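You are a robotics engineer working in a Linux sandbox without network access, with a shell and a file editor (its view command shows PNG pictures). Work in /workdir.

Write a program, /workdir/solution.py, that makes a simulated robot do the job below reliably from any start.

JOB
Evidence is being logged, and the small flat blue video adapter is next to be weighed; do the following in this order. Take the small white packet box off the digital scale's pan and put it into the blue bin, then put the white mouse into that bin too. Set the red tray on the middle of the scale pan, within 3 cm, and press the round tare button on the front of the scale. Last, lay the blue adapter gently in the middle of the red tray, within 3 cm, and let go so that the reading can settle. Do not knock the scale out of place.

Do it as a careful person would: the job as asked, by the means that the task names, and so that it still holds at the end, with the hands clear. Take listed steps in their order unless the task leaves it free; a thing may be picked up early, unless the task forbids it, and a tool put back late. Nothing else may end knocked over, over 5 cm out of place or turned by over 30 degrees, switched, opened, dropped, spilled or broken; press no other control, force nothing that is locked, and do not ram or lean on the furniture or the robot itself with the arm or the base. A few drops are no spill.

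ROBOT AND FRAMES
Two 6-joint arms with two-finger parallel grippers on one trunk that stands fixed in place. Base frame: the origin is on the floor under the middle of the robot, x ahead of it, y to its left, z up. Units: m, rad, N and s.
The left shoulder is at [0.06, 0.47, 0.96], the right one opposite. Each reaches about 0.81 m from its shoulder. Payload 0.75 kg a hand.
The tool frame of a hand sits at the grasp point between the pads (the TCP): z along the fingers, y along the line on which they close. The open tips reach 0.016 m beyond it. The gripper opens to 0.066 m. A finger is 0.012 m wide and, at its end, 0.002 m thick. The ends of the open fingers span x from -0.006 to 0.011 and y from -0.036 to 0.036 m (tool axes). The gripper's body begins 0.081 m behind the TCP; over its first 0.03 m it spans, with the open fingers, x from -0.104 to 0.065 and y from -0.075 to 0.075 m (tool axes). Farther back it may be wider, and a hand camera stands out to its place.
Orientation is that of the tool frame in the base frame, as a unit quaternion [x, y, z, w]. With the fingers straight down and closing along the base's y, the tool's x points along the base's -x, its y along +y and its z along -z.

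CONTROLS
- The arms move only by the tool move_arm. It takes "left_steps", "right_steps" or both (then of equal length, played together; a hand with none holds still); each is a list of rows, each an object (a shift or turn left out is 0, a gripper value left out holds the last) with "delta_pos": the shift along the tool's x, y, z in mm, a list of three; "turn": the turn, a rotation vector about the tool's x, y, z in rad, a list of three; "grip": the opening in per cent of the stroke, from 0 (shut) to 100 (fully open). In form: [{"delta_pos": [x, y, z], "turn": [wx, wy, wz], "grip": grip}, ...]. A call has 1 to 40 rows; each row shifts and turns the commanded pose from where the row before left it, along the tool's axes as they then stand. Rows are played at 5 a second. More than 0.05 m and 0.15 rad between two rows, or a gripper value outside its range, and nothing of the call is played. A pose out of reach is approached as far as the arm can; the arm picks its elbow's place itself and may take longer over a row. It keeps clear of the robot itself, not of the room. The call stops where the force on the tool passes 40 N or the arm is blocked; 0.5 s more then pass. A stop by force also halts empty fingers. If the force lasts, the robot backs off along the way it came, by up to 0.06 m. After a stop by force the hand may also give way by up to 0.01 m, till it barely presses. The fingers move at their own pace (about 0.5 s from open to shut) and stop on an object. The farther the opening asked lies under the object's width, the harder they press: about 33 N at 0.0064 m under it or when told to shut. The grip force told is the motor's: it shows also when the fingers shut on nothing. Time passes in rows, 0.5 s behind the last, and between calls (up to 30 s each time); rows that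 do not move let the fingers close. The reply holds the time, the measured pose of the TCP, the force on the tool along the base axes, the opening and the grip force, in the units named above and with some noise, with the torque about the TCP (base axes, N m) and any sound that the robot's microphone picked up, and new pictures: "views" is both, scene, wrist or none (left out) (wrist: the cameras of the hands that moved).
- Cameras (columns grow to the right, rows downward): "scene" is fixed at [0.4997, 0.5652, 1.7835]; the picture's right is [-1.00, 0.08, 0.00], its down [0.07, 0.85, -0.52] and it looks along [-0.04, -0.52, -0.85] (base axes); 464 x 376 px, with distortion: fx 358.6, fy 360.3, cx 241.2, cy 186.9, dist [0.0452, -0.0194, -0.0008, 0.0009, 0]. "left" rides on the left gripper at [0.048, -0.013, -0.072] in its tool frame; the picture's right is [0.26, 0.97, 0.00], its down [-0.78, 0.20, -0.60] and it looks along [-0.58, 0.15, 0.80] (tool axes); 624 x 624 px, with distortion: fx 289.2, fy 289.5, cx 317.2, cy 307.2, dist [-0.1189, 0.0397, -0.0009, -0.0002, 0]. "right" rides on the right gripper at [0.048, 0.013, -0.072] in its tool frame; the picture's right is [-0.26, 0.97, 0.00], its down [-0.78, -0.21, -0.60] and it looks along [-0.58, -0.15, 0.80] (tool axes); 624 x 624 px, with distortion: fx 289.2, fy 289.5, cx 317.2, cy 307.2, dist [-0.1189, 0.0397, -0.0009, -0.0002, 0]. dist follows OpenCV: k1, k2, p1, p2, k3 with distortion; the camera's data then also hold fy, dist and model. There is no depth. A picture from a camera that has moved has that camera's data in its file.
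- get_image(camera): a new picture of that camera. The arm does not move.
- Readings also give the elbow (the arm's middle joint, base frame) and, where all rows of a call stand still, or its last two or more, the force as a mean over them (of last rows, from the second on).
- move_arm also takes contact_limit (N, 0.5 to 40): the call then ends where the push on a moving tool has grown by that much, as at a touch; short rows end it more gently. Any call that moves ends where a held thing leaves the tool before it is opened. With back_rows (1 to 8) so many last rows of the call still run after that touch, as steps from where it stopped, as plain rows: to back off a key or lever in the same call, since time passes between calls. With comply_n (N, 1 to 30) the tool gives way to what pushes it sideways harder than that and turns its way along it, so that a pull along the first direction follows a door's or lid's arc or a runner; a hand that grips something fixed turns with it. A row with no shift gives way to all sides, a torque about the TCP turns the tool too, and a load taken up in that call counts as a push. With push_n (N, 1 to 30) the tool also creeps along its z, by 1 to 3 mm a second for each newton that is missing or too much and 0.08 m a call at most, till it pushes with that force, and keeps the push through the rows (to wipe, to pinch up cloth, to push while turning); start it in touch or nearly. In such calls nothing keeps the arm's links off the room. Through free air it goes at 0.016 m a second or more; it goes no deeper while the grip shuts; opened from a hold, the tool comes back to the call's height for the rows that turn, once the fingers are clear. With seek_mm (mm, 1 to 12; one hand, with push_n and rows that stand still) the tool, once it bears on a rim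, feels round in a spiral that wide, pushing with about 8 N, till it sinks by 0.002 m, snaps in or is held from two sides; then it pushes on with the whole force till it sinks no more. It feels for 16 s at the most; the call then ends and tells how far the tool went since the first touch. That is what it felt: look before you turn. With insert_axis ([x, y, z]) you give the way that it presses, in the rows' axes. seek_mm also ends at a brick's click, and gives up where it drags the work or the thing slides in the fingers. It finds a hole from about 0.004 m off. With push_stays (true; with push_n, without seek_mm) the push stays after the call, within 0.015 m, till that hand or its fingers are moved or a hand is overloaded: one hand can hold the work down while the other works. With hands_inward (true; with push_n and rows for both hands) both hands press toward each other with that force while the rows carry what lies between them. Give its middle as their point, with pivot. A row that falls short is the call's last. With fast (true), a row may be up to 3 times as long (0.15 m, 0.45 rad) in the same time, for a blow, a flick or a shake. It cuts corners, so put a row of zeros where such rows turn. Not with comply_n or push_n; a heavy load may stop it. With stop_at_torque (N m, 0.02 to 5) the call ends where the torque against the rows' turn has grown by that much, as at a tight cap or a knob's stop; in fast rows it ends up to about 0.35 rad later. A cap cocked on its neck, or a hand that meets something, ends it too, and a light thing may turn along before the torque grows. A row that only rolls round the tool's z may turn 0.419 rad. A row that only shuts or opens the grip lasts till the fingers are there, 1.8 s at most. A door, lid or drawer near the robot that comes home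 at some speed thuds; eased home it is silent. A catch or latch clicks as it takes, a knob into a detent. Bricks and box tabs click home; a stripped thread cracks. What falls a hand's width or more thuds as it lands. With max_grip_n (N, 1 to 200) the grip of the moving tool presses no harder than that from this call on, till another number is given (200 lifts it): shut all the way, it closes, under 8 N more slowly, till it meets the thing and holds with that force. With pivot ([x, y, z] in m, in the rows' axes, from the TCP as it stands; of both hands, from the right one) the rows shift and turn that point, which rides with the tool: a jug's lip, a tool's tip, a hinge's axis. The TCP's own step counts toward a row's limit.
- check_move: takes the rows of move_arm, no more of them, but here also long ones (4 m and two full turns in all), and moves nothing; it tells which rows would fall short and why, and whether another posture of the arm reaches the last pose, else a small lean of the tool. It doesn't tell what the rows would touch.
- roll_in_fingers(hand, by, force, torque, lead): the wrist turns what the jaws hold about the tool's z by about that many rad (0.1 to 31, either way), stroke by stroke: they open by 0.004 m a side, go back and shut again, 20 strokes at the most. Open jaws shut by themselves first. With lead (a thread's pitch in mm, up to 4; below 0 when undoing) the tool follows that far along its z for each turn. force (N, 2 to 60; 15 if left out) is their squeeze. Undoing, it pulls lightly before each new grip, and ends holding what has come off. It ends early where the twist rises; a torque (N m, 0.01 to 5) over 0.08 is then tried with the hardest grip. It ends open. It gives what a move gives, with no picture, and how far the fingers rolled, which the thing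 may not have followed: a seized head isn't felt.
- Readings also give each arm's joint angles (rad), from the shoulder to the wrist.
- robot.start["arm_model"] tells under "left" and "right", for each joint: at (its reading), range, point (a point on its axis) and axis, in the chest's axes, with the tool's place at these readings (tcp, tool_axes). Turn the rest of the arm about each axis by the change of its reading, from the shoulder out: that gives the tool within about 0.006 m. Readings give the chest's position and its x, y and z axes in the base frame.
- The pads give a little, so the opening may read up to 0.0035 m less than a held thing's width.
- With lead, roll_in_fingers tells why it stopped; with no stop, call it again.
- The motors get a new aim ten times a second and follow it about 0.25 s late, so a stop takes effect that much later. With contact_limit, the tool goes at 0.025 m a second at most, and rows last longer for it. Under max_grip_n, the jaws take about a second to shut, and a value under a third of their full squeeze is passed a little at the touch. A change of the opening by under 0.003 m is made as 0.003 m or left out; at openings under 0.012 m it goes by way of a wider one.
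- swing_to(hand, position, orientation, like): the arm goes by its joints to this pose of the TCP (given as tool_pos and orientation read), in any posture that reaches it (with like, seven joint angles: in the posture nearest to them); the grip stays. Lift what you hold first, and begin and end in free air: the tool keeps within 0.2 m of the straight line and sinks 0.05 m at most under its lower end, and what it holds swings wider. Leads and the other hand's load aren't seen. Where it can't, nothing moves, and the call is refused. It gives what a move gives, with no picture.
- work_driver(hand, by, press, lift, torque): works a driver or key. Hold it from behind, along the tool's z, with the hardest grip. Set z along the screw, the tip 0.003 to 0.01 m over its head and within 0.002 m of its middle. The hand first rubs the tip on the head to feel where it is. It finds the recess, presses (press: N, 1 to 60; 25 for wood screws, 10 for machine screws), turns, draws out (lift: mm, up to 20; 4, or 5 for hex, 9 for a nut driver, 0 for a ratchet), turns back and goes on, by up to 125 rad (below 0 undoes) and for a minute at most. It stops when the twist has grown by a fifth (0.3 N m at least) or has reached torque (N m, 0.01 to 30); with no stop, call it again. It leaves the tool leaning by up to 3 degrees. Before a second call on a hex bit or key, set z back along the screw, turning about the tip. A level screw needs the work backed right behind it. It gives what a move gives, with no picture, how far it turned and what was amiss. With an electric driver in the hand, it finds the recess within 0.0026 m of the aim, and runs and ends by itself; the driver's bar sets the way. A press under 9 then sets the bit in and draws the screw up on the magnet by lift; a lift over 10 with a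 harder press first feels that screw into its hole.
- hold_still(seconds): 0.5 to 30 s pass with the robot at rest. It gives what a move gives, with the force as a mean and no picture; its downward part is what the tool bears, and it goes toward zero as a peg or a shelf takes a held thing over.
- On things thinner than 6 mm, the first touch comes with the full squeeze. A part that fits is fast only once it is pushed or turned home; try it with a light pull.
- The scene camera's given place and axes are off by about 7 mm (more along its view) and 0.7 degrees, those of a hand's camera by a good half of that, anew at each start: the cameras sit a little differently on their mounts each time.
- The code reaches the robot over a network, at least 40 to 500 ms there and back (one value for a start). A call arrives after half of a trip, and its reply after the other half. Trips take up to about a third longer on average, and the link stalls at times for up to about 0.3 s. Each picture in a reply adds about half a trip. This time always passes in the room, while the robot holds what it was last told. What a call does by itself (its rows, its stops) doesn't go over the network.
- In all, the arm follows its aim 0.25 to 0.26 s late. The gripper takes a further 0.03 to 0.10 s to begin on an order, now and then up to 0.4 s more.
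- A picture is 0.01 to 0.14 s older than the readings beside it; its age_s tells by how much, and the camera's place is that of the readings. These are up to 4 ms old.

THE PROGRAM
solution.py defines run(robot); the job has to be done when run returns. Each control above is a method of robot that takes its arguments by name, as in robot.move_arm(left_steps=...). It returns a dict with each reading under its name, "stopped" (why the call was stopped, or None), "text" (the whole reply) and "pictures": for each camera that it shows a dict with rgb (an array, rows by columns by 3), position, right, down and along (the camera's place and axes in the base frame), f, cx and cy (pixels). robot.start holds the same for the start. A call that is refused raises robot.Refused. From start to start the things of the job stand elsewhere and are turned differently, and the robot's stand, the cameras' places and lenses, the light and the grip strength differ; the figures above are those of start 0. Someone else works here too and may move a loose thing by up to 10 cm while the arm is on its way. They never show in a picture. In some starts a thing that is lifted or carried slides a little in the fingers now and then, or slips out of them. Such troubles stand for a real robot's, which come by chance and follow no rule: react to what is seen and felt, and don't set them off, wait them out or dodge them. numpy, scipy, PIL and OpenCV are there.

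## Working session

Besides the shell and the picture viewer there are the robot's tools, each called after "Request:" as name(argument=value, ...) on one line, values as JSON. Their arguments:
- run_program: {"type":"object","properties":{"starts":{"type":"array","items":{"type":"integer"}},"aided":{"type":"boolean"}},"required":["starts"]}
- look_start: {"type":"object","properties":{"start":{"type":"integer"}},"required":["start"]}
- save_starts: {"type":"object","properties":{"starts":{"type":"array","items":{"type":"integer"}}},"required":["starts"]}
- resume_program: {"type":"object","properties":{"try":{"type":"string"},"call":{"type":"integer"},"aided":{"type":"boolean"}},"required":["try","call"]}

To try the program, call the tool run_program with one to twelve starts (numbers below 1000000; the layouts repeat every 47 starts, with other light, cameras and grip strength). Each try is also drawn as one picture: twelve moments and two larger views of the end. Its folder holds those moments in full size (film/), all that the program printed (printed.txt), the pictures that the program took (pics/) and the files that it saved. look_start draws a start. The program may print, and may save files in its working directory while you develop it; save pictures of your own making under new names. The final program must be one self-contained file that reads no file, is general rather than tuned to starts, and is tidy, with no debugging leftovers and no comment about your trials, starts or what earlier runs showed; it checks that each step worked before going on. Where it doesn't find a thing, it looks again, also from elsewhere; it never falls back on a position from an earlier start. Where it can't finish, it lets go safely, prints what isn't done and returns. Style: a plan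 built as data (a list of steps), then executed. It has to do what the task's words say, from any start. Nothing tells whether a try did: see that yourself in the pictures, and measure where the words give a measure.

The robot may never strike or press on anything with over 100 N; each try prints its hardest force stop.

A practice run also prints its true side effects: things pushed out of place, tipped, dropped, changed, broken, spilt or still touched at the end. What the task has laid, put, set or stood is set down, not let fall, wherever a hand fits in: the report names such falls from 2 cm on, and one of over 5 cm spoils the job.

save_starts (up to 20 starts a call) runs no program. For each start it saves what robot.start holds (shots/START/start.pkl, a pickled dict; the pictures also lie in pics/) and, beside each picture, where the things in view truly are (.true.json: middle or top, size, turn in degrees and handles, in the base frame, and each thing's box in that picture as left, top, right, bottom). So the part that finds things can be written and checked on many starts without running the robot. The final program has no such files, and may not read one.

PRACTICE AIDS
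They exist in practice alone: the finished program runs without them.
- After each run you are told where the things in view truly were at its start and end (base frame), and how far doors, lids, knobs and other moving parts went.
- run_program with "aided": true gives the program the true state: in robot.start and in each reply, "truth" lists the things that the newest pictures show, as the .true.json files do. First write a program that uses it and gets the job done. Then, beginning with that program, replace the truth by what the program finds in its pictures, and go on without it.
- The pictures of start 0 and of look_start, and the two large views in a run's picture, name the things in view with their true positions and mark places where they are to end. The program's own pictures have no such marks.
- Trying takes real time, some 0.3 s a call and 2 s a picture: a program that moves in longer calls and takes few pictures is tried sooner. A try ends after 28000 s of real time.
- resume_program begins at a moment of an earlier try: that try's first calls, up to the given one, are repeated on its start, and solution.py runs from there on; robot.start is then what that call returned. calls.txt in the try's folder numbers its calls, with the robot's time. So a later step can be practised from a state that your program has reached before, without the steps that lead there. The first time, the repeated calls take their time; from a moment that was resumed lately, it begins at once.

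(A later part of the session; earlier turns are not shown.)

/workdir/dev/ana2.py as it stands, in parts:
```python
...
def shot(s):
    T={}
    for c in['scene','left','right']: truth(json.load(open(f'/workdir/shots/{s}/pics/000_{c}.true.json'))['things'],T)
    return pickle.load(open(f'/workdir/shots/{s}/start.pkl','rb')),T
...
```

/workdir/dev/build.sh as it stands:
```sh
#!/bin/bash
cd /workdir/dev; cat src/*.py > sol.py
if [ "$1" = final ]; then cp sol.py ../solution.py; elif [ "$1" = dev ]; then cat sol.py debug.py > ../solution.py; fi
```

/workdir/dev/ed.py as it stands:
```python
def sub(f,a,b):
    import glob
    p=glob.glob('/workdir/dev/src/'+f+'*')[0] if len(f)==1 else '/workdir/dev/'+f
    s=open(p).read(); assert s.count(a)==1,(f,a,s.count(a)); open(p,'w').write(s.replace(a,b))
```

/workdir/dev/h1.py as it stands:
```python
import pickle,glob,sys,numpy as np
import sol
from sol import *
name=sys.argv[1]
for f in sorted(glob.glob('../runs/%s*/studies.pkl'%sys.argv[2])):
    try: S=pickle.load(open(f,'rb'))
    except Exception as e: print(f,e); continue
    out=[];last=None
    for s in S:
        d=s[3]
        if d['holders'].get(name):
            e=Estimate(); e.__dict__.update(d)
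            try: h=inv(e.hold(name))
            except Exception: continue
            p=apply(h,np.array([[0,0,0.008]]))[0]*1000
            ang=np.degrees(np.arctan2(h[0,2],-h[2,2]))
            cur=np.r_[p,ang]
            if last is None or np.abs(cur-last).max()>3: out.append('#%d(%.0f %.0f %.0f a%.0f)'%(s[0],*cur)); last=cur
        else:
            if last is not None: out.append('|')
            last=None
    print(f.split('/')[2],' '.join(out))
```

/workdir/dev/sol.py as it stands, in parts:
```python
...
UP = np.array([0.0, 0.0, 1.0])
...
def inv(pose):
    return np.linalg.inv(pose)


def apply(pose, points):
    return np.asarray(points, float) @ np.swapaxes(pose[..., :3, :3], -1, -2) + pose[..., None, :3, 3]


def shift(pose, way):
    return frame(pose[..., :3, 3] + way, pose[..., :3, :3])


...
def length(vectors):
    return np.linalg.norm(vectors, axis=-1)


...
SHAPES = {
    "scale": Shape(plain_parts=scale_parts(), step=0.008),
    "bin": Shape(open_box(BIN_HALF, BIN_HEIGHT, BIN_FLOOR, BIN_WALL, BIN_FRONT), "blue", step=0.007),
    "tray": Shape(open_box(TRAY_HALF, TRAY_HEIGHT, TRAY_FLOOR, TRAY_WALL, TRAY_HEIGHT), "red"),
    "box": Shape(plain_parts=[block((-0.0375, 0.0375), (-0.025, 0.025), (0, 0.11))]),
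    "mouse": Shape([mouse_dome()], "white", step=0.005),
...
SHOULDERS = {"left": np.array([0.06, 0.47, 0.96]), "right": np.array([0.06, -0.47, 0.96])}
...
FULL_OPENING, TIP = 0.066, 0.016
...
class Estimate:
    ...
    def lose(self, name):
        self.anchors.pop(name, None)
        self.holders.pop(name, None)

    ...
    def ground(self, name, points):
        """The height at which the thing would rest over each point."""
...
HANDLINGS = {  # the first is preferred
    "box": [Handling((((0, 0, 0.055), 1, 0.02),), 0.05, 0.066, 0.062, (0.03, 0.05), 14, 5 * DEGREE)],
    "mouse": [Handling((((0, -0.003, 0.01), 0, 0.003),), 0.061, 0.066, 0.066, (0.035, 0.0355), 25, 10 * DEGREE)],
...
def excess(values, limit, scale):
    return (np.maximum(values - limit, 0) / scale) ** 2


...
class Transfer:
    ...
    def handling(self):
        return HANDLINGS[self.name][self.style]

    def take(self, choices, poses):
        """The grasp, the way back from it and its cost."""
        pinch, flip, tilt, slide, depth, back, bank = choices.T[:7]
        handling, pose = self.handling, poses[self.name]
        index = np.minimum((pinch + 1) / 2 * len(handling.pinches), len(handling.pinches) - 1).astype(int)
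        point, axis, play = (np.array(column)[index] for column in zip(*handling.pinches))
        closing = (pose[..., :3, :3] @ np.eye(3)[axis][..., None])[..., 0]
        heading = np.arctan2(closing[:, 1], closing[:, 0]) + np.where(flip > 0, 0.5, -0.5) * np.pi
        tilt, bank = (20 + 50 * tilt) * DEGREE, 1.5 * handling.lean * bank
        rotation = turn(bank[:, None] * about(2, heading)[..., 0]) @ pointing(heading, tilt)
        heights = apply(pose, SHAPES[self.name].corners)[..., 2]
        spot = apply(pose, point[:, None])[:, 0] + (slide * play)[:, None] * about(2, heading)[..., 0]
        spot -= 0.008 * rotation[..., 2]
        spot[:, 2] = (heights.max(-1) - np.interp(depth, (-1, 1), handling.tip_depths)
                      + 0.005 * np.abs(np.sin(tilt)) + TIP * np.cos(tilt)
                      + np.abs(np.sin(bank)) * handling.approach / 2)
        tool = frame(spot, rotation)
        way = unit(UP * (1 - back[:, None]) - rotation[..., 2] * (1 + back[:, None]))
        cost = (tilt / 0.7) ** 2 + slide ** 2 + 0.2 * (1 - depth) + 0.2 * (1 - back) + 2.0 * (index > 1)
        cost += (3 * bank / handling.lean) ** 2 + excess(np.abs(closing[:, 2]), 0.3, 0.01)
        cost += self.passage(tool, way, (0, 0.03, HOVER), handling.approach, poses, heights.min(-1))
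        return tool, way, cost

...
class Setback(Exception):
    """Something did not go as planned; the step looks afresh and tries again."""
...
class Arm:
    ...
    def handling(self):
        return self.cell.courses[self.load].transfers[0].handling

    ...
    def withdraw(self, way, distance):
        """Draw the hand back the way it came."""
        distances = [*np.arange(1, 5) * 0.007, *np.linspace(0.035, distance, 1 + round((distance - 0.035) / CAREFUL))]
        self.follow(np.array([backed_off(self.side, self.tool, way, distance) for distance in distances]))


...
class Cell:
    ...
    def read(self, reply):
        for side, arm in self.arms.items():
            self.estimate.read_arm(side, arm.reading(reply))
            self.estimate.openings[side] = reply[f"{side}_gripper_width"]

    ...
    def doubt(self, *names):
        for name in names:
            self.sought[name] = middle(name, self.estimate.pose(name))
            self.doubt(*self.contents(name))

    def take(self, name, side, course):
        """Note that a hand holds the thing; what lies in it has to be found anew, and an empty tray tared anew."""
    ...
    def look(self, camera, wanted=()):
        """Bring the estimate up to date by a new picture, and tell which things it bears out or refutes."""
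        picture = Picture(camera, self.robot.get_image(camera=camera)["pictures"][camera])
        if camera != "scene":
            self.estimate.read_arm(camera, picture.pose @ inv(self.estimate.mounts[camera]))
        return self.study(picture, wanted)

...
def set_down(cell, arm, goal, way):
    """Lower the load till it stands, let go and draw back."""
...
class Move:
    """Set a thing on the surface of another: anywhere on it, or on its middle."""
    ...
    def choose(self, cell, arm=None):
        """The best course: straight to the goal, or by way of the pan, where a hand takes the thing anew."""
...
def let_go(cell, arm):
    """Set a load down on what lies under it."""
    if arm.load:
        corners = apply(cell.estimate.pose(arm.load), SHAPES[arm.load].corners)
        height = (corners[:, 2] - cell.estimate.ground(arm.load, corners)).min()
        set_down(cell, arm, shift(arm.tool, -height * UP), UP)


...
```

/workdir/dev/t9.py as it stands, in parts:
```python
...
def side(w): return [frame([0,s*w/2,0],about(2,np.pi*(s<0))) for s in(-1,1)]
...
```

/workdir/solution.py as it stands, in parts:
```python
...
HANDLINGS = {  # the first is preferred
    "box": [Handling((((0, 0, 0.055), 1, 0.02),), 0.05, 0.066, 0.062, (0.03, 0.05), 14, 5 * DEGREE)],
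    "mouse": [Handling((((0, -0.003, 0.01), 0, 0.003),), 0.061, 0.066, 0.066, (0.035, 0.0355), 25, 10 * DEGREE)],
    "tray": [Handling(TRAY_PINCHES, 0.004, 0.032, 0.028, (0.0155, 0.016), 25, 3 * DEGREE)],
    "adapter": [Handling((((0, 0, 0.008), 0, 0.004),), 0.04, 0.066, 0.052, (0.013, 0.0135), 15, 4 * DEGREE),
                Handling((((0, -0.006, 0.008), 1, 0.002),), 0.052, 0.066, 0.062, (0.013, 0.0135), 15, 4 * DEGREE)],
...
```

```bash
cd /workdir/dev; for n in mouse adapter tray; do echo == $n; OMP_NUM_THREADS=1 python3 h1.py $n 01[5-9] | grep ") #"; done; grep -n "look\|SETB\|grip" ../runs/019_start211/dbg.txt | sed -n 12,26p | cut -c1-200;  grep -n "look\|SETB\|grip" ../runs/015_start38/dbg.txt | sed -n 10,22p | cut -c1-200
```

```text
== mouse
016_start1 #43(-0 -4 9 a-1) #51(0 -2 12 a-1) |
019_start125 #57(3 -2 11 a2) #61(-0 -3 12 a2) |
== adapter
015_start28 #101(-1 0 11 a-0) #105(0 1 16 a-1) |
016_start40 #174(-0 -3 9 a0) #177(0 -3 13 a-0) |
016_start44 #107(-0 -1 13 a-0) #110(-0 -1 16 a0) |
== tray
015_start27 #73(-34 37 18 a40) #81(-36 39 17 a44) |
015_start33 #96(-33 40 18 a46) #103(-34 39 19 a49) |
015_start35 #74(-34 41 20 a39) #82(-34 39 20 a42) |
015_start36 #68(78 6 19 a0) #77(78 7 23 a1) |
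015_start39 #74(-35 38 18 a40) #78(-35 39 16 a36) #82(-35 38 15 a40) |
015_start6 #95(-25 37 20 a44) #103(-25 38 21 a49) | #120(2 38 21 a-11) |
016_start3 #69(-33 38 21 a41) #73(-32 39 19 a37) |
016_start4 #67(-33 38 19 a39) #70(-32 38 18 a35) #77(-32 39 17 a39) |
016_start40 #113(24 -41 20 a-47) | #140(-1 -37 17 a1) #143(-1 -38 21 a-2) |
016_start44 #69(-78 -6 17 a0) #73(-78 -9 18 a-1) |
016_start46 #81(78 6 18 a0) #86(78 5 18 a3) |
019_start215 #69(-30 40 20 a41) #73(-32 39 21 a45) |
019_start219 #79(-22 39 19 a36) #86(-25 38 20 a36) |
18:#18 look left ['adapter'] 0.7s | sca? 0.65/0.1 (1 6 -0 y0) | ada 1.00/1.0 (-2 6 -0 y4) | 0 1.00/1.0 | 1 0.70/1.0
22:#21 look right ['box'] 0.6s | sca 0.95/0.5 (3 7 -0 y-0) | box 1.00/1.0 (3 7 0 y-0) | bin 0.95/0.7 (3 5 -0 y1) | mou 0.96/0.2 (4 6 1 y-0) | 0 0.65/1.0 | 1 1.00/1.0
25:#24 look right ['box'] 0.9s | sca 0.97/0.3 (3 8 -0 y-0) | box 1.00/0.9 (3 7 0 y-1) | bin 0.99/0.6 (4 5 -0 y1) | mou? 1.00/0.1 (5 6 1 y-0) | 0? 0.62/0.9 | 1 1.00/1.0
28:   #27 grip 0 -> 49.1 force 14.4
30:#29 look right [] 0.6s | sca? 0.97/0.2 (3 8 0 y-0) | box 0.99/0.7 (4 6 -0 y-1 t0/1) | bin 0.97/0.5 (4 4 -0 y0) | mou? 0.88/0.1 (5 6 1 y-0) | 0? 0.44/0.4 | 1? 0.93/0.6
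33:#31 look right ['bin'] 1.7s | box 1.00/0.7 (7 6 1 y-0 t1/0) | bin? 1.00/0.2 (6 6 -0 y1) | 0? 0.96/0.6 | 1? 0.24/0.7
34:#32 look scene ['bin'] 0.6s | sca 0.99/0.9 (4 7 0 y0) | box 0.99/0.6 (7 5 1 y-1 t0/0) | bin 0.93/0.6 (4 5 -0 y1) | tra 1.00/1.0 (6 2 0 y-0) | ada 1.00/1.0 (2 7 -0 y3)
38:#36 look right ['bin'] 0.5s | box 0.98/0.6 (7 5 0 y-0 t0/0) | bin? 1.00/0.2 (5 5 -0 y1) | 0? 0.70/0.6 | 1? 0.61/0.7
41:   #39 grip 62 -> 62.1 force 0.0
43:#41 look right ['box'] 0.6s | box 1.00/0.4 (6 6 -0 y-0) | bin 0.94/0.3 (5 5 -0 y1) | 0 1.00/1.0 | 1! 0.11/1.0
46:#43 look right ['mouse'] 0.4s | sca? 1.00/0.2 (4 6 -0 y-0) | mou 0.98/1.0 (4 6 1 y-0) | 0 1.00/1.0 | 1 1.00/1.0
49:#46 look right ['mouse'] 1.7s | sca? 0.99/0.1 (4 6 -0 y-0) | mou 0.91/1.0 (4 7 1 y0) | 0 0.98/1.0 | 1 1.00/1.0
55:   #52 grip 0 -> 59.9 force 22.7
57:#54 look right [] 0.5s | sca? 1.00/0.1 (4 6 -0 y-0) | mou 0.66/1.0 (4 7 1 y1 t3/0) | 0? 0.97/0.8 | 1? 1.00/0.9
60:#56 look right ['bin'] 0.8s | sca 0.99/0.3 (4 6 0 y-0) | box 0.97/0.3 (7 7 -0 y-1) | bin 1.00/0.3 (6 5 -0 y1) | mou 0.80/1.0 (7 6 5 y1 t7/4) | 0? 0.98/0.8 | 1? 0.88/0.9
18:#16 look right ['box'] 1.6s | sca 0.97/0.4 (3 1 0 y-0) | box 1.00/0.5 (4 1 0 y-0) | bin 1.00/0.3 (4 0 -0 y0) | 0? 0.52/0.9 | 1 0.96/1.0
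22:   #20 grip 0 -> 49.3 force 12.0
24:#22 look right [] 0.6s | sca? 0.99/0.2 (3 1 0 y-0) | box 1.00/0.6 (5 -0 1 y0 t1/0) | bin 0.97/0.2 (4 0 -0 y0) | 0? 0.55/0.3 | 1? 0.92/0.4
27:#25 look right ['bin'] 2.3s | sca 0.96/0.3 (3 1 0 y-0) | box 0.99/0.5 (5 2 -1 y-0 t5/8) | 0? 0.54/0.4 | 1? 0.74/0.5
28:#26 look scene ['bin'] 1.0s | sca 0.99/1.0 (3 1 -0 y-0) | box 0.97/0.7 (5 1 1 y0 t6/8) | bin 0.65/0.5 (3 -2 0 y-1) | tra 1.00/1.0 (5 1 1 y0) | mou 0.95/0.8 (4 0 1 y0) | ada 0.97/1.0 (3 4 -0 y-1)
33:#31 look right ['bin'] 0.6s | sca 0.97/0.4 (3 1 0 y-0) | box 1.00/0.5 (5 -1 0 y1 t2/5) | bin? 0.73/0.1 (1 -3 -0 y-1) | 0? 0.63/0.4 | 1? 0.94/0.6
36:   #34 grip 62 -> 62.1 force 0.1
38:#36 look right ['box'] 1.0s | sca 0.94/0.5 (3 1 -0 y-0) | bin? 1.00/0.1 (1 -1 0 y-1) | 0? 0.42/1.0 | 1 0.99/1.0
39:SETBACK the box is not where it was
41:#38 look right ['box'] 0.8s | sca 0.87/0.3 (3 1 0 y-0) | box 1.00/0.9 (4 -1 -0 y-0) | bin 0.99/0.8 (3 -1 -0 y-1) | 0 0.70/1.0 | 1 0.96/1.0
44:#40 look right ['mouse'] 2.0s | box 1.00/0.5 (4 -1 -0 y-0) | bin 1.00/0.9 (4 -1 -0 y-0) | tra? 1.00/0.2 (5 -0 0 y0) | mou 0.86/1.0 (3 -1 1 y-0) | 0 0.98/1.0 | 1 0.96/1.0
47:#43 look right ['mouse'] 2.4s | box 1.00/0.4 (4 -1 -0 y-1) | bin 1.00/0.9 (4 -1 -0 y-0) | tra? 1.00/0.1 (5 -0 0 y0) | mou 0.79/1.0 (2 -1 1 y-1) | 0 0.98/1.0 | 1 1.00/1.0
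51:   #47 grip 0 -> 60.6 force 23.1
```

```bash
cd /workdir/dev; ls ../shots | wc -l; head -30 table.py; grep -l "choose\|best_course" *.py; nproc; cat u4.py | head -50
```

```text
60
import json,pickle,sys,glob
import numpy as np
for s in range(60):
    T={}
    for c in ['scene','left','right']:
        for t in json.load(open(f'shots/{s}/pics/000_{c}.true.json'))['things']: T.setdefault(t['name'],t)
    st=pickle.load(open(f'shots/{s}/start.pkl','rb'))
    def f(n):
        t=T.get(n)
        if not t: return '   none   '
        c=t.get('centre',t.get('top'))
        return '%.3f %6.3f %.3f %4d|'%(c[0],c[1],c[2],t.get('yaw',0))
    print('%2d'%s,*[f(n) for n in ['screen wipes box','parts bin','mouse','reject tray','parcel scale pan','parcel scale tare button','video adapter']])
    if s==0: N=set(T)
    if set(T)!=N: print(set(T)^N)
print()
for s in range(60):
    T={}
    for c in ['scene','left','right']:
        for t in json.load(open(f'shots/{s}/pics/000_{c}.true.json'))['things']: T.setdefault(t['name'],t)
    st=pickle.load(open(f'shots/{s}/start.pkl','rb'))
    if s<25: print(s,[T[n].get('size') for n in sorted(T)], st['pictures']['scene']['position'],st['pictures']['scene']['along'],st['pictures']['scene']['f'],st['left_tool_pos'],st['right_tool_pos'],st['chest position'])
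debug.py
sol.py
u3.py
y2.py
2
from ana2 import *
for run in['004_start0','005_start5','005_start8','005_start13']:
    L=pickle.load(open(f'../runs/{run}/log.pkl','rb'));prev={};D={'left':[],'right':[]}
    for tag,rep,c in L:
        if c is None: continue
        h,p,R=c;qc=joints_of(h,frame(p,R));q=joints_of(h,read(rep,h))
        if h in prev:
            pp,pR=prev[h];w=rotvec(pR.T@R);n=max(1,np.ceil(max(length(p-pp)/0.03,length(w)/0.12)));f=1-1/n
            qb=joints_of(h,frame(pp+(p-pp)*f,pR@turn(w*f)))
            D[h].append(np.r_[qc-q,qc-qb,q,length((p-SHOULDERS[h])[:2])])
        prev[h]=(p,R)
    for h,d in D.items():
        d=np.array(d);o=run+' '+h[0]
        for j in range(6):
            k=np.abs(d[:,6+j])>0.012
            A=np.c_[np.ones(k.sum()),np.sign(d[k,6+j]),d[k,6+j]];y=d[k,j]
            if k.sum()<5: o+=' | -';continue
            w=np.linalg.lstsq(A[:,:2],y,rcond=None)[0];w2=np.linalg.lstsq(A,y,rcond=None)[0]
            o+=' | c%5.1f h%5.1f r%4.1f (v%.2f r%.1f)'%(*(w*1000),1000*np.std(y-A[:,:2]@w),w2[2],1000*np.std(y-A@w2))
        print(o)
```

```bash
cd /workdir/dev; cat y2.py; cat u3.py | head -40; cd ..; python3 dev/table.py | head -47
```

```text
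from ana2 import *
import sys
def desc(c,name,poses):
    t=np.degrees(np.arccos(-c.grasp[2,2]));hold=inv(c.grasp)@poses[name];tool=c.target@inv(hold)
    low=apply(c.target,SHAPES[name].corners)[:,2].min()-(poses[c.owner][2,3]+SURFACES[c.owner][0])
    return '%s %5.1f t%2.0f l%2.0f d%2.0f r%3.0f'%(c.side[0],c.cost,t,np.degrees(np.arccos(min(1,c.target[2,2]))),low*1000,overreach(c.side,tool)*1000)
for s in eval(sys.argv[1]):
    st,P=shot(s);t=time.time();out='%2d '%s
    if len(P)<6: print(s,'missing');continue
    P.pop('box')
    out+='bin %.2f %.2f y%4.0f dist %.2f '%(*P['bin'][:2,3],np.degrees(np.arctan2(P['bin'][1,0],P['bin'][0,0])),length((P['bin'][:3,3]-SHOULDERS['right'])[:2]))
    c=best_course([Transfer('right','mouse','bin',False)],P);out+=desc(c,'mouse',P)
    if c.cost>8:
        c=best_course([Transfer('left','mouse','bin',False)],P);out+=' | '+desc(c,'mouse',P)
    print(out,flush=True)
from ana2 import *
import sys
def desc(c,name,poses):
    t=np.degrees(np.arccos(-c.grasp[2,2]));hold=inv(c.grasp)@poses[name];tool=c.target@inv(hold)
    low=apply(c.target,SHAPES[name].corners)[:,2].min()-(poses[c.owner][2,3]+SURFACES[c.owner][0])
    return '%s %5.1f t%2.0f l%2.0f d%2.0f'%(c.side[0],c.cost,t,np.degrees(np.arccos(min(1,c.target[2,2]))),low*1000)
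def settle(n,c,P): P[n]=resting(n,about(2,np.arctan2(c.target[1,0],c.target[0,0])),np.r_[middle(n,c.target)[:2],P[c.owner][2,3]+SURFACES[c.owner][0]])
for s in eval(sys.argv[1]):
    st,P=shot(s);t=time.time();out='%2d '%s
    if len(P)<6: print(s,'missing');continue
    for n,o,ce in(('box','bin',False),('mouse','bin',False),('tray','scale',True),('adapter','tray',True)):
        side='left' if n=='adapter' else 'right'
        c=best_course([Transfer(side,n,o,ce)],P);out+='| %s '%n[:3]+desc(c,n,P)
        if c.cost>12:
            opts=[best_course([Transfer(a,n,'scale',False),Transfer(other_side(a),n,o,ce)],P) for a in(['left'] if o=='bin' else ['right'])]
            r=opts[0];out+=' R:'+desc(r,n,P)
            if r.cost<c.cost:
                settle(n,r,P);side=other_side(r.side)
                c=best_course([Transfer(side,n,o,ce)],P);out+=' >'+desc(c,n,P)
        if n=='box':
            c=best_course([Transfer(side,n,o,ce),Transfer(side,'mouse',o,ce)],P);out+=' J:'+desc(c,n,P)
        settle(n,c,P)
    print(out,'%.0fs'%(time.time()-t),flush=True)
 0 0.560  0.090 1.000  180| 0.630 -0.120 0.885 -180| 0.414 -0.161 0.857  -63| 0.486 -0.307 0.852 -180| 0.560  0.160 0.945  -90| 0.396  0.100 0.904    0| 0.557  0.387 0.848  149|
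 1 0.510 -0.060 1.000  180| 0.580 -0.270 0.885 -180| 0.346 -0.309 0.857  -65| 0.435 -0.429 0.852 -180| 0.510  0.010 0.945  -90| 0.346 -0.050 0.904    0| 0.453  0.312 0.848  170|
{'second near repair desk laptop lid', 'laptop', 'laptop power adapter', 'note pad'}
 2 0.510  0.040 1.000  180| 0.601 -0.220 0.885  -94| 0.364 -0.139 0.857  -71| 0.436 -0.385 0.852  180| 0.510  0.110 0.945  -90| 0.346  0.050 0.904    0| 0.430  0.420 0.848  174|
{'second near repair desk laptop lid', 'laptop', 'laptop power adapter', 'note pad'}
 3 0.510  0.040 1.000  180| 0.643 -0.282 0.885 -176| 0.417 -0.181 0.857  -94| 0.437 -0.337 0.852  180| 0.510  0.110 0.945  -90| 0.346  0.050 0.904    0| 0.430  0.426 0.848  -81|
{'second near repair desk laptop lid', 'laptop', 'laptop power adapter', 'note pad'}
 4 0.510  0.040 1.000  180| 0.580 -0.170 0.885 -180| 0.399 -0.152 0.857  -35| 0.407 -0.332 0.852  180| 0.510  0.110 0.945  -90| 0.346  0.050 0.904    0| 0.533  0.394 0.848 -108|
 5 0.510  0.040 1.000  180| 0.635 -0.197 0.885  -96| 0.390 -0.252 0.857   22| 0.427 -0.417 0.852  180|    none    0.346  0.050 0.904    0| 0.389  0.431 0.848 -156|
{'second near repair desk laptop lid', 'laptop', 'laptop power adapter', 'parcel scale pan', 'note pad'}
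 6 0.560  0.090 1.000  180| 0.686 -0.144 0.885    3| 0.380 -0.135 0.857 -174| 0.488 -0.284 0.852  180| 0.560  0.160 0.945  -90| 0.396  0.100 0.904    0| 0.516  0.427 0.848  -80|
 7 0.510  0.040 1.000  180| 0.560 -0.179 0.885   94| 0.372 -0.305 0.857  -92| 0.435 -0.394 0.852  180| 0.510  0.110 0.945  -90| 0.346  0.050 0.904    0| 0.538  0.392 0.848   94|
{'second near repair desk laptop lid', 'laptop', 'laptop power adapter', 'note pad'}
 8 0.510  0.040 1.000  180| 0.588 -0.228 0.885   -2| 0.350 -0.144 0.857  -15| 0.396 -0.293 0.852  180| 0.510  0.110 0.945  -90| 0.346  0.050 0.904    0| 0.409  0.410 0.848 -148|
 9 0.510  0.040 1.000  180| 0.631 -0.214 0.885 -160| 0.409 -0.154 0.857   54| 0.415 -0.370 0.852  180| 0.510  0.110 0.945  -90| 0.346  0.050 0.904    0| 0.432  0.360 0.848   -9|
{'second near repair desk laptop lid', 'laptop', 'laptop power adapter', 'note pad'}
10 0.510  0.040 1.000  180| 0.644 -0.196 0.885   -7| 0.383 -0.174 0.857  177| 0.405 -0.335 0.852  180| 0.510  0.110 0.945  -90| 0.346  0.050 0.904    0| 0.554  0.388 0.848  -40|
11 0.510  0.090 1.000  180| 0.604 -0.119 0.885  -80| 0.361 -0.076 0.857 -169| 0.420 -0.298 0.852  180| 0.510  0.160 0.945  -90| 0.346  0.100 0.904    0| 0.502  0.395 0.848  -63|
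{'second near repair desk laptop lid', 'laptop', 'note pad'}
12 0.510  0.040 1.000  180| 0.578 -0.179 0.885   82| 0.383 -0.173 0.857  106| 0.433 -0.381 0.852  180| 0.510  0.110 0.945  -90| 0.346  0.050 0.904    0| 0.457  0.435 0.848 -100|
{'second near repair desk laptop lid', 'laptop', 'laptop power adapter', 'note pad'}
13 0.510  0.040 1.000  180| 0.602 -0.198 0.885    0| 0.402 -0.151 0.857  149| 0.410 -0.368 0.852  180| 0.510  0.110 0.945  -90| 0.346  0.050 0.904    0| 0.552  0.366 0.848 -108|
14 0.510  0.040 1.000  180| 0.623 -0.227 0.885  -78| 0.350 -0.118 0.857 -109| 0.397 -0.344 0.852  180| 0.510  0.110 0.945  -90| 0.346  0.050 0.904    0| 0.483  0.410 0.848  -86|
{'second near repair desk laptop lid', 'laptop', 'note pad'}
15 0.510  0.040 1.000  180| 0.580 -0.170 0.885  180| 0.431 -0.147 0.857  155| 0.431 -0.327 0.852  180| 0.510  0.110 0.945  -90| 0.346  0.050 0.904    0| 0.477  0.446 0.848 -110|
16 0.510  0.040 1.000  180| 0.522 -0.196 0.885   -9| 0.352 -0.265 0.857  -19| 0.425 -0.381 0.852  180| 0.510  0.110 0.945  -90| 0.346  0.050 0.904    0| 0.429  0.399 0.848  176|
17 0.510  0.040 1.000  180| 0.595 -0.196 0.885 -151| 0.366 -0.158 0.857 -142| 0.429 -0.385 0.852  180| 0.510  0.110 0.945  -90| 0.346  0.050 0.904    0| 0.483  0.333 0.848  133|
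{'second near repair desk laptop lid', 'laptop', 'laptop power adapter', 'note pad'}
18 0.510  0.040 1.000  180| 0.632 -0.268 0.885   16| 0.420 -0.216 0.857   11| 0.430 -0.381 0.852  180| 0.510  0.110 0.945  -90| 0.346  0.050 0.904    0| 0.526  0.323 0.848  162|
{'second near repair desk laptop lid', 'laptop', 'laptop power adapter', 'note pad'}
19 0.510  0.040 1.000  180| 0.610 -0.188 0.885  165| 0.370 -0.234 0.857   84| 0.413 -0.364 0.852  180| 0.510  0.110 0.945  -90| 0.346  0.050 0.904    0| 0.560  0.359 0.848 -144|
20 0.510  0.040 1.000  180| 0.614 -0.191 0.885    5| 0.413 -0.217 0.857 -136| 0.420 -0.380 0.852  180| 0.510  0.110 0.945  -90| 0.346  0.050 0.904    0| 0.516  0.369 0.848    8|
{'second near repair desk laptop lid', 'laptop', 'laptop power adapter', 'note pad'}
21 0.510  0.040 1.000  180| 0.568 -0.174 0.885   97| 0.402 -0.222 0.857 -176| 0.426 -0.404 0.852  180| 0.510  0.110 0.945  -90| 0.346  0.050 0.904    0| 0.532  0.371 0.848  -86|
{'second near repair desk laptop lid', 'laptop', 'laptop power adapter', 'note pad'}
22 0.510  0.040 1.000  180| 0.625 -0.217 0.885  158| 0.380 -0.160 0.857  -49| 0.426 -0.420 0.852  180| 0.510  0.110 0.945  -90| 0.346  0.050 0.904    0| 0.497  0.377 0.848 -128|
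23 0.510 -0.060 1.000  180| 0.627 -0.335 0.885  176| 0.462 -0.207 0.857   93| 0.439 -0.513 0.852  180| 0.510  0.010 0.945  -90| 0.346 -0.050 0.904    0| 0.501  0.298 0.848  -95|
24 0.510  0.040 1.000  180| 0.608 -0.270 0.885  -10| 0.328 -0.150 0.857  -93| 0.409 -0.345 0.852  180|    none    0.346  0.050 0.904    0| 0.424  0.444 0.848  127|
{'second near repair desk laptop lid', 'laptop', 'laptop power adapter', 'parcel scale pan', 'note pad'}
25 0.510  0.040 1.000  180| 0.580 -0.170 0.885 -180| 0.353 -0.176 0.857   62| 0.398 -0.298 0.852  180| 0.510  0.110 0.945  -90| 0.346  0.050 0.904    0| 0.433  0.324 0.848   33|
26 0.560  0.090 1.000  180| 0.651 -0.111 0.885   87| 0.464 -0.131 0.857  -83| 0.482 -0.358 0.852  180| 0.560  0.160 0.945  -90| 0.396  0.100 0.904    0| 0.518  0.394 0.848   43|
27 0.510  0.040 1.000  180| 0.612 -0.268 0.885 -165| 0.355 -0.124 0.857  -41| 0.395 -0.282 0.852  180|    none    0.346  0.050 0.904    0| 0.455  0.396 0.848  -82|
{'second near repair desk laptop lid', 'laptop', 'laptop power adapter', 'parcel scale pan', 'note pad'}
28 0.510  0.040 1.000  180| 0.616 -0.235 0.885  -80| 0.353 -0.115 0.857  -85| 0.402 -0.234 0.852  180| 0.510  0.110 0.945  -90| 0.346  0.050 0.904    0| 0.499  0.388 0.848  163|
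29 0.510  0.040 1.000  180| 0.602 -0.177 0.885  107| 0.399 -0.233 0.857  -82| 0.436 -0.353 0.852 -180| 0.510  0.110 0.945  -90| 0.346  0.050 0.904    0| 0.435  0.442 0.848   23|
30 0.510  0.140 1.000  180| 0.614 -0.107 0.885 -179| 0.449 -0.032 0.857 -162| 0.433 -0.247 0.852 -180| 0.510  0.210 0.945  -90| 0.346  0.150 0.904    0| 0.463  0.531 0.848  -70|
31 0.510  0.240 1.000  180| 0.604 -0.054 0.885    5| 0.367  0.065 0.857  144| 0.401 -0.104 0.852  180| 0.510  0.310 0.945  -90| 0.346  0.250 0.904    0| 0.534  0.514 0.848 -109|Traceback (most recent call last):
  File "/workdir/dev/table.py", line 22, in <module>
    if s<25: print(s,[T[n].get('size') for n in sorted(T)], st['pictures']['scene']['position'],st['pictures']['scene']['along'],st['pictures']['scene']['f'],st['left_tool_pos'],st['right_tool_pos'],st['chest position'])
             ~~~~~^^^^^^^^^^^^^^^^^^^^^^^^^^^^^^^^^^^^^^^^^^^^^^^^^^^^^^^^^^^^^^^^^^^^^^^^^^^^^^^^^^^^^^^^^^^^^^^^^^^^^^^^^^^^^^^^^^^^^^^^^^^^^^^^^^^^^^^^^^^^^^^^^^^^^^^^^^^^^^^^^^^^^^^^^^^^^^^^^^^^^^^^^^^^^^^^^^^^^^^^^^
BrokenPipeError: [Errno 32] Broken pipe
```

```bash
cd /workdir/dev; cat ana2.py; cat > h2.py <<'E'
import sys,time,types,importlib
src=open('sol.py').read()
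W=float(sys.argv[1]); 
src=src.replace("(0.03, 0.05), 14","(0.03, 0.06), 14").replace("0.2 * (1 - depth) +","(%f*(1-depth)**2/4 if self.name=='box' else 0.2*(1-depth)) +"%W)
sol=types.ModuleType('sol'); sys.modules['sol']=sol; exec(src,sol.__dict__)
from ana2 import *
class E:
    def __init__(s,P): s.P=P
    def pose(s,n): return s.P[n]
class C:
    def __init__(s,P): s.P=P; s.estimate=E(P); s.courses={}
    def standing(s): return dict(s.P)
for s in eval(sys.argv[2]):
    st,P=shot(s);t=time.time()
    if len(P)<6: print(s,'missing');continue
    c=sol.Move('box','bin',room_for='mouse').choose(C(P))
    out='%2d '%s
    for k,tr in enumerate(c.transfers):
        if tr.name=='box':
            ch=c.choices[14*k:14*k+14]; d=ch[4]
            out+='%s>%s t%2.0f depth %2.0f slide %3.0f lean %2.0f drop %2.0f | '%(tr.side[0],tr.owner[:3],20+50*ch[2],np.interp(d,(-1,1),(30,60)),20*ch[3],15*np.hypot(ch[10],ch[11]),14*max(ch[12],0))
            c.cost-=W*(1-d)**2/4
    print(out,'rest cost %.1f %.0fs'%(c.cost,time.time()-t),flush=True)
E
(OMP_NUM_THREADS=1 timeout 560 python3 h2.py 0.8 "[0,1,2,3,4,7,9,10,13,14,31,38,40]" > /tmp/a.txt &) ; OMP_NUM_THREADS=1 timeout 560 python3 h2.py 10 "[0,1,2,3,4,7,9,10,13,14,31,38,40]" > /tmp/b.txt; cat /tmp/a.txt /tmp/b.txt
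```

```text
from sol import *
import sol,pickle,json,time
np.set_printoptions(precision=3,suppress=True,linewidth=200)
NAMES={'parcel scale':'scale','parts bin':'bin','reject tray':'tray','screen wipes box':'box','mouse':'mouse','video adapter':'adapter'}
def truth(things,out=None):
    out={} if out is None else out
    for t in things:
        n=NAMES.get(t['name'])
        if n is None: continue
        if n=='mouse' and abs(t['centre'][0]-0.52)<0.06 and t['yaw']==-95 and t['centre'][1]<-0.35: continue
        T=frame([*t['centre'][:2],t['foot_top_z'][0]],about(2,np.radians(t['yaw'])))
        if n=='scale': T=T@frame([0,0.02,0],about(2,np.pi/2))
        if n=='adapter': T=T@frame([0,0.006,0])
        out[n]=T
    return out
def shot(s):
    T={}
    for c in['scene','left','right']: truth(json.load(open(f'/workdir/shots/{s}/pics/000_{c}.true.json'))['things'],T)
    return pickle.load(open(f'/workdir/shots/{s}/start.pkl','rb')),T
def read(rep,h): return frame(rep[h+'_tool_pos'],Rotation.from_quat(rep[h+'_orientation']).as_matrix())
def fresh(st):
    e=Estimate()
    for h in SHOULDERS:
        e.read_arm(h,read(st,h));e.openings[h]=st[h+'_gripper_width'];e.mounts[h]=inv(read(st,h))@Picture(h,st['pictures'][h]).pose
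    return e
def draw(view,z=1,names=None):
    pic=view.picture
    im=cv2.resize(pic.rgb[...,::-1],None,fx=z,fy=z,interpolation=cv2.INTER_CUBIC);B=view.bodies()
    for n,e in view.edges(names or list(B)).items():
        e.search(4);tot=e.pull(B[n][1],1.5)[1]
        for u,f,o in zip(e.pixels,tot,e.outline): cv2.circle(im,tuple(np.round((u+.5)*z-.5).astype(int)),1,((0,255,0) if o else (255,255,0)) if f>0.2 else (255,0,255),-1)
    return im
def err(n,a,b):
    g=gap(b,a);per={'box':180,'tray':180}.get(n,360);y=(np.degrees(g[5])+per/2)%per-per/2
    return '%4.0f %4.0f %3.0f %4.0f'%(*(g[:3]*1000),y)
 0 l>sca t50 depth 47 slide   7 lean  1 drop  1 | r>bin t52 depth 51 slide  14 lean  2 drop  1 |  rest cost 14.6 31s
 1 r>bin t35 depth 50 slide   2 lean  1 drop  0 |  rest cost 2.0 10s
 2 r>bin t66 depth 30 slide -11 lean  4 drop  2 |  rest cost 8.1 7s
 3 r>bin t67 depth 30 slide  -6 lean  1 drop  3 |  rest cost 10.0 8s
 4 r>bin t64 depth 53 slide  -7 lean  4 drop  3 |  rest cost 12.4 22s
 7 r>bin t63 depth 32 slide -17 lean  2 drop  2 |  rest cost 11.9 57s
 9 r>bin t62 depth 40 slide -20 lean  6 drop  0 |  rest cost 14.4 29s
10 r>bin t67 depth 34 slide -13 lean  3 drop  2 |  rest cost 8.9 10s
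13 r>bin t64 depth 34 slide -13 lean  2 drop  1 |  rest cost 7.9 10s
14 r>bin t63 depth 44 slide -14 lean  4 drop  1 |  rest cost 10.9 9s
31 l>bin t49 depth 30 slide -10 lean  2 drop  0 |  rest cost 9.0 7s
38 r>bin t65 depth 30 slide -13 lean  3 drop  1 |  rest cost 11.1 16s
40 l>sca t21 depth 49 slide   0 lean  0 drop  0 | r>bin t58 depth 42 slide  -8 lean  2 drop  0 |  rest cost 9.2 73s
 0 l>sca t41 depth 60 slide  -9 lean  2 drop  0 | r>bin t63 depth 54 slide   4 lean  4 drop  2 |  rest cost 14.7 31s
 1 r>bin t32 depth 56 slide  -4 lean  2 drop  1 |  rest cost 4.4 10s
 2 r>bin t62 depth 55 slide -15 lean  2 drop  0 |  rest cost 9.0 10s
 3 r>bin t60 depth 56 slide -17 lean  7 drop  3 |  rest cost 13.4 29s
 4 r>bin t60 depth 58 slide -11 lean  5 drop  1 |  rest cost 12.6 23s
 7 r>bin t60 depth 55 slide -15 lean  5 drop  3 |  rest cost 12.5 47s
 9 r>bin t62 depth 48 slide -13 lean  9 drop  2 |  rest cost 19.8 26s
10 r>bin t60 depth 54 slide -18 lean  5 drop  0 |  rest cost 11.2 7s
13 r>bin t60 depth 45 slide -18 lean  5 drop  3 |  rest cost 9.1 8s
14 r>bin t62 depth 60 slide  -4 lean  3 drop  0 |  rest cost 11.7 9s
31 l>bin t54 depth 48 slide -14 lean  6 drop  4 |  rest cost 19.2 23s
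38 r>bin t63 depth 52 slide -17 lean  3 drop  0 |  rest cost 18.0 20s
40 l>sca t19 depth 59 slide  -4 lean  0 drop  1 | r>bin t55 depth 59 slide  -4 lean  5 drop  0 |  rest cost 10.0 56s
```

```bash
cd /workdir; cmp solution.py dev/old/final_b.py && echo "solution = final_b"; diff -r dev/src dev/old/src_e && echo "src = src_e"; cat dev/src/a_geometry.py | sed -n 1,150p; pgrep -af h2.py
```

```text
solution = final_b
src = src_e
"""Clear the scale, tare it with the red tray on it, and lay the blue adapter in the tray.

The things are found by matching the edges of their models in the pictures. The same matches tell
where the hands truly are, so each grasp and each setting down is aimed by what was last seen.
"""
import contextlib
import copy
import functools
import itertools
from collections import Counter
from dataclasses import dataclass, replace

import cv2
import numpy as np
from scipy.spatial import ConvexHull
from scipy.spatial.transform import Rotation

UP = np.array([0.0, 0.0, 1.0])
DEGREE = np.pi / 180
RANDOM = np.random.default_rng(0)


# ---------------------------------------------------------------- geometry

def turn(vector):
    """Rotation matrices for rotation vectors of any leading shape."""
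    vector = np.asarray(vector, float)
    return Rotation.from_rotvec(vector.reshape(-1, 3)).as_matrix().reshape(vector.shape[:-1] + (3, 3))


def about(axis, angle):
    return turn(np.asarray(angle, float)[..., None] * np.eye(3)[axis])


def rotvec(matrix):
    return Rotation.from_matrix(matrix.reshape(-1, 3, 3)).as_rotvec().reshape(matrix.shape[:-1])


def frame(position=(0, 0, 0), rotation=np.eye(3)):
    """Homogeneous poses; positions and rotations broadcast against each other."""
    position = np.asarray(position, float)
    pose = np.zeros(np.broadcast_shapes(position.shape[:-1], rotation.shape[:-2]) + (4, 4))
    pose[..., :3, :3], pose[..., :3, 3], pose[..., 3, 3] = rotation, position, 1
    return pose


def inv(pose):
    return np.linalg.inv(pose)


def apply(pose, points):
    return np.asarray(points, float) @ np.swapaxes(pose[..., :3, :3], -1, -2) + pose[..., None, :3, 3]


def shift(pose, way):
    return frame(pose[..., :3, 3] + way, pose[..., :3, :3])


def nudge(pose, twist):
    """The pose shifted by twist[:3] and turned about its own origin by twist[3:], in base axes."""
    return frame(pose[..., :3, 3] + twist[..., :3], turn(twist[..., 3:]) @ pose[..., :3, :3])


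def gap(pose, goal):
    """The twist that nudges a pose onto the goal."""
    rotation = goal[..., :3, :3] @ np.swapaxes(pose[..., :3, :3], -1, -2)
    return np.concatenate([goal[..., :3, 3] - pose[..., :3, 3], rotvec(rotation)], -1)


def length(vectors):
    return np.linalg.norm(vectors, axis=-1)


def near(pose, other, distance, angle):
    twist = gap(pose, other)
    return length(twist[:3]) < distance and length(twist[3:]) < angle


def unit(vectors):
    return vectors / (length(vectors)[..., None] + 1e-12)


def block(x, y, z):
    return np.array(list(itertools.product(x, y, z)), float)


def ring(radius, count):
    angle = (np.arange(count) + 0.5) * 2 * np.pi / count
    return radius * np.c_[np.cos(angle), np.sin(angle), np.zeros(count)]


class Shape:
    """A body of convex parts, with points along its edges to be matched in pictures.

    The parts have the named colour, the plain parts have none that is of use.
    """

    def __init__(self, parts=(), colour=None, plain_parts=(), step=0.005, lowest_edge=-1.0):
        self.colour = colour
        self.tinted_parts = np.array([True] * len(parts) + [False] * len(plain_parts))
        self.corners = np.vstack([*parts, *plain_parts])
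        self.low, self.high = self.corners.min(0), self.corners.max(0)
        self.middle = (self.low + self.high) / 2
        self.planes, edges = [], []
        for part, tinted in zip([*parts, *plain_parts], self.tinted_parts):
            hull = ConvexHull(part)
            self.planes.append(np.unique(hull.equations.round(7), axis=0))
            for face, neighbours in enumerate(hull.neighbors):
                for corner, other in enumerate(neighbours):
                    flatness = hull.equations[face, :3] @ hull.equations[other, :3]
                    if other < face or flatness > 0.9999:
                        continue
                    start, end = part[np.delete(hull.simplices[face], corner)]
                    count = max(1, round(length(end - start) / step))
                    edges += [(point, unit(end - start), flatness < 0.6, tinted)
                              for point in start + np.outer((np.arange(count) + 0.5) / count, end - start)
                              if point[2] > lowest_edge]
        self.points, self.tangents, self.creases, self.tinted = map(np.array, zip(*edges))

    def hits(self, pose, targets, shrink=0.0, reach=1.0):
        """For each part, which sight lines from the origin to the targets pass through it."""
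        origin = inv(pose)[:3, 3]
        lines = (targets @ pose[:3, :3]).T
        hits = []
        for planes in self.planes:
            slope = planes[:, :3] @ lines + 1e-12
            crossing = -(planes[:, :3] @ origin + planes[:, 3] + shrink)[:, None] / slope
            hits.append(np.where(slope < 0, crossing, 0).max(0) < np.where(slope > 0, crossing, reach).min(0))
        return np.array(hits)

    def distance(self, pose, points, limit=0.08):
        """Distance of points from the body, up to the limit; a little low beside corners, negative inside."""
        local = apply(inv(pose), points)
        close = (np.abs(local - self.middle) < (self.high - self.low) / 2 + limit).all(-1)
        flat, apart = local[close].T.astype(np.float32), np.full(close.shape, limit)
        apart[close] = np.min([(planes[:, :3] @ flat + planes[:, 3:]).max(0, initial=-1)
                               for planes in map(np.float32, self.planes)], axis=0)
        return apart

    def edges(self, pose):
        """Edge points seen from the origin, the way out across each, and which are outline, and coloured."""
        points = apply(pose, self.points)
        across = unit(np.cross(points, self.tangents @ pose[:3, :3].T))
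        alike = self.tinted_parts[:, None] | ~self.tinted
        left, right = ((self.hits(pose, points + side * 2e-5 * across, reach=9.0) & alike).any(0) for side in (-1, 1))
        outline = left != right
        across[right & outline] *= -1
        keep = outline | self.creases
        keep[keep] = ~self.hits(pose, points[keep], shrink=0.0003).any(0)
        return points[keep], across[keep], outline[keep], (outline & self.tinted)[keep]
```

```bash
cd /workdir/dev; cat ed.py; python3 - <<'E'
from ed import sub
sub('g', '0.066, 0.062, (0.03, 0.05), 14,', '0.066, 0.062, (0.035, 0.055), 14,')
sub('g', '''        spot[:, 2] = (heights.max(-1) - np.interp(depth, (-1, 1), handling.tip_depths)
                      + 0.005 * np.abs(np.sin(tilt)) + TIP * np.cos(tilt)
                      + np.abs(np.sin(bank)) * handling.approach / 2)
''', '''        tip_depth = np.interp(depth, (-1, 1), handling.tip_depths)
        spot[:, 2] = (heights.max(-1) - tip_depth + 0.005 * np.abs(np.sin(tilt)) + TIP * np.cos(tilt)
                      + np.abs(np.sin(bank)) * handling.approach / 2)
''')
sub('g', '''        cost += (3 * bank / handling.lean) ** 2 + excess(np.abs(closing[:, 2]), 0.3, 0.01)
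''', '''        cost += (3 * bank / handling.lean) ** 2 + excess(np.abs(closing[:, 2]), 0.3, 0.01)
        cost += excess(handling.tip_depths[1], tip_depth, 0.008)  # a deep hold leaves a thing room to slide
''')
sub('i', '''        self.uncalibrated = set(SHOULDERS)''', '''        self.fallen = Counter()  # the things that slipped, with the tries left to take up one that fell into its place
        self.uncalibrated = set(SHOULDERS)''')
sub('i', '''        self.courses[name] = course
''', '''        self.courses[name], self.fallen[name] = course, 0
''')
sub('i', '''        self.doubt(name)
        self.estimate.lose(name)
        raise Setback(f"the {name} slipped''', '''        self.doubt(name)
        self.estimate.lose(name)
        self.fallen[name] = 2
        raise Setback(f"the {name} slipped''')
sub('i', '''  # it went into the bin, and is not outside
''', '''  # it went into the bin, and is not outside
            self.fallen[name] = 0
''')
sub('j', '''        return over and abs(lowest - height) < 0.005
''', '''        return over and abs(lowest - height) < 0.005 and not cell.fallen[self.name]
''')
sub('j', '''        if not cell.estimate.holders[self.name]:
            self.pick''', '''        if not cell.estimate.holders[self.name]:
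            cell.fallen -= Counter([self.name])
            self.pick''')
sub('j', '''        cell.take(name, arm.side, course)
        arm.withdraw(course.grasp_way, 0.035)
        cell.look(arm.side)
''', '''        cell.take(name, arm.side, course)
        pinch = inv(arm.hold)[:3, 3]
        arm.withdraw(course.grasp_way, 0.035)
        cell.look(arm.side)
        if length(inv(arm.hold)[:3, 3] - pinch) > 0.012:
            let_go(cell, arm)
            raise Setback(f"the {name} has slid in the fingers, and is taken anew")
''')
LET='''def let_go(cell, arm):
    """Set a load down on what lies under it."""
    if arm.load:
        corners = apply(cell.estimate.pose(arm.load), SHAPES[arm.load].corners)
        height = (corners[:, 2] - cell.estimate.ground(arm.load, corners)).min()
        set_down(cell, arm, shift(arm.tool, -height * UP), UP)


'''
sub('j', LET, '')
sub('j', 'class Survey:', LET+'class Survey:')
E
bash build.sh none; awk 'length>120' sol.py; diff -r old/src_e src | grep -c '^[<>]'; OMP_NUM_THREADS=1 timeout 500 python3 fake.py | tail -5
```

```text
def sub(f,a,b):
    import glob
    p=glob.glob('/workdir/dev/src/'+f+'*')[0] if len(f)==1 else '/workdir/dev/'+f
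    s=open(p).read(); assert s.count(a)==1,(f,a,s.count(a)); open(p,'w').write(s.replace(a,b))
35
put the box into the bin 249 13.932160139083862
put the mouse into the bin 434 4.426243782043457
put the tray on the scale 687 9.363685131072998
press the tare button 796 0.22192978858947754
put the adapter into the tray 1030 4.64246392250061
```

```bash
cd /workdir/dev; bash build.sh dev; cat >> ../solution.py <<'E'
HANDLINGS["box"] = [replace(HANDLINGS["box"][0], tip_depths=(0.03, 0.032))]
E
tail -3 ../solution.py
```

```text
            for p in c[2].get('pictures',{}).values(): p['rgb']=cv2.imencode('.png',p['rgb'],[16,1])[1]
        _pk.dump(_CALLS,open('calls.pkl','wb'));_pk.dump(_STUD,open('studies.pkl','wb'))
HANDLINGS["box"] = [replace(HANDLINGS["box"][0], tip_depths=(0.03, 0.032))]
```

Request:
run_program(starts=[313,322], aided=true)

```text
start 313: the program ran to its end; ended at 452 s after 122 calls; force stops 0; side effects: none; picture: runs/021_start313/film.png
truly, at the start (base frame, m): screen wipes box middle [0.51, 0.24, 1.0], turned 180.0 degrees; parts bin middle [0.604, -0.054, 0.885], turned 5.0 degrees; mouse middle [0.367, 0.065, 0.857], turned 144.0 degrees; reject tray middle [0.401, -0.104, 0.852], turned 180.0 degrees; parcel scale pan top [0.51, 0.31, 0.945], turned -90.0 degrees; parcel scale tare button middle [0.346, 0.25, 0.904], slid to -0.0 (shut 0.0, open 0.002); video adapter middle [0.534, 0.514, 0.848], turned -109.0 degrees; parcel scale middle [0.49, 0.31, 1.05], turned -90.0 degrees; tied power cable middle [0.64, -0.6, 1.199], turned -175.0 degrees; mouse middle [0.52, -0.4, 0.857], turned -95.0 degrees; desktop computer middle [0.675, -0.6, 1.015], turned -90.0 degrees
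truly, at the end (base frame, m): screen wipes box middle [0.581, -0.014, 0.899], turned 114.0 degrees; parts bin middle [0.604, -0.054, 0.885], turned 5.0 degrees; mouse middle [0.619, -0.101, 0.861], turned 146.0 degrees; reject tray middle [0.512, 0.307, 0.957], turned 166.0 degrees; parcel scale pan top [0.51, 0.31, 0.945], turned -90.0 degrees; parcel scale tare button middle [0.346, 0.25, 0.904], slid to -0.0 (shut 0.0, open 0.002); video adapter middle [0.513, 0.305, 0.956], turned -91.0 degrees; parcel scale middle [0.49, 0.31, 1.05], turned -90.0 degrees; mouse middle [0.52, -0.4, 0.857], turned -95.0 degrees; tied power cable middle [0.64, -0.6, 1.199], turned -175.0 degrees; desktop computer middle [0.675, -0.6, 1.015], turned -90.0 degrees
truly, parts that move: parcel scale tare button slides from 0 (shut) to 2 (open) mm: -0 at the start, -0 to 2 on the way, -0 at the end; second near repair desk laptop lid turns from 0 (shut) to 130 (open) degrees: -0 at the start, -0 to -0 on the way, -0 at the end
put the mouse into the bin: the mouse is not where it was

start 322: the program ran to its end; ended at 740 s after 228 calls; force stops 0; side effects: none; picture: runs/021_start322/film.png
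truly, at the start (base frame, m): screen wipes box middle [0.51, 0.14, 1.0], turned 180.0 degrees; parts bin middle [0.611, -0.089, 0.885], turned -93.0 degrees; mouse middle [0.433, -0.045, 0.857], turned 10.0 degrees; reject tray middle [0.41, -0.241, 0.852], turned 180.0 degrees; parcel scale pan top [0.51, 0.21, 0.945], turned -90.0 degrees; parcel scale tare button middle [0.346, 0.15, 0.904], slid to -0.0 (shut 0.0, open 0.002); video adapter middle [0.538, 0.443, 0.848], turned -78.0 degrees; parcel scale middle [0.49, 0.21, 1.05], turned -90.0 degrees
truly, at the end (base frame, m): screen wipes box middle [0.66, -0.06, 0.899], turned 20.0 degrees; parts bin middle [0.611, -0.089, 0.885], turned -93.0 degrees; mouse middle [0.577, -0.101, 0.861], turned -89.0 degrees; reject tray middle [0.512, 0.206, 0.957], turned -170.0 degrees; parcel scale pan top [0.51, 0.21, 0.945], turned -90.0 degrees; parcel scale tare button middle [0.346, 0.15, 0.904], slid to -0.0 (shut 0.0, open 0.002); video adapter middle [0.512, 0.206, 0.956], turned 11.0 degrees; mouse middle [0.52, -0.5, 0.857], turned -95.0 degrees; parcel scale middle [0.49, 0.21, 1.05], turned -90.0 degrees
truly, parts that move: parcel scale tare button slides from 0 (shut) to 2 (open) mm: -0 at the start, -0 to 2 on the way, -0 at the end; second near repair desk laptop lid turns from 0 (shut) to 130 (open) degrees: -0 at the start, -0 to -0 on the way, -0 at the end
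put the tray on the scale: the right arm was stopped
put the adapter into the tray: the adapter slipped out of the fingers
put the adapter into the tray: the adapter slipped out of the fingers
put the adapter into the tray: the adapter slipped out of the fingers
```

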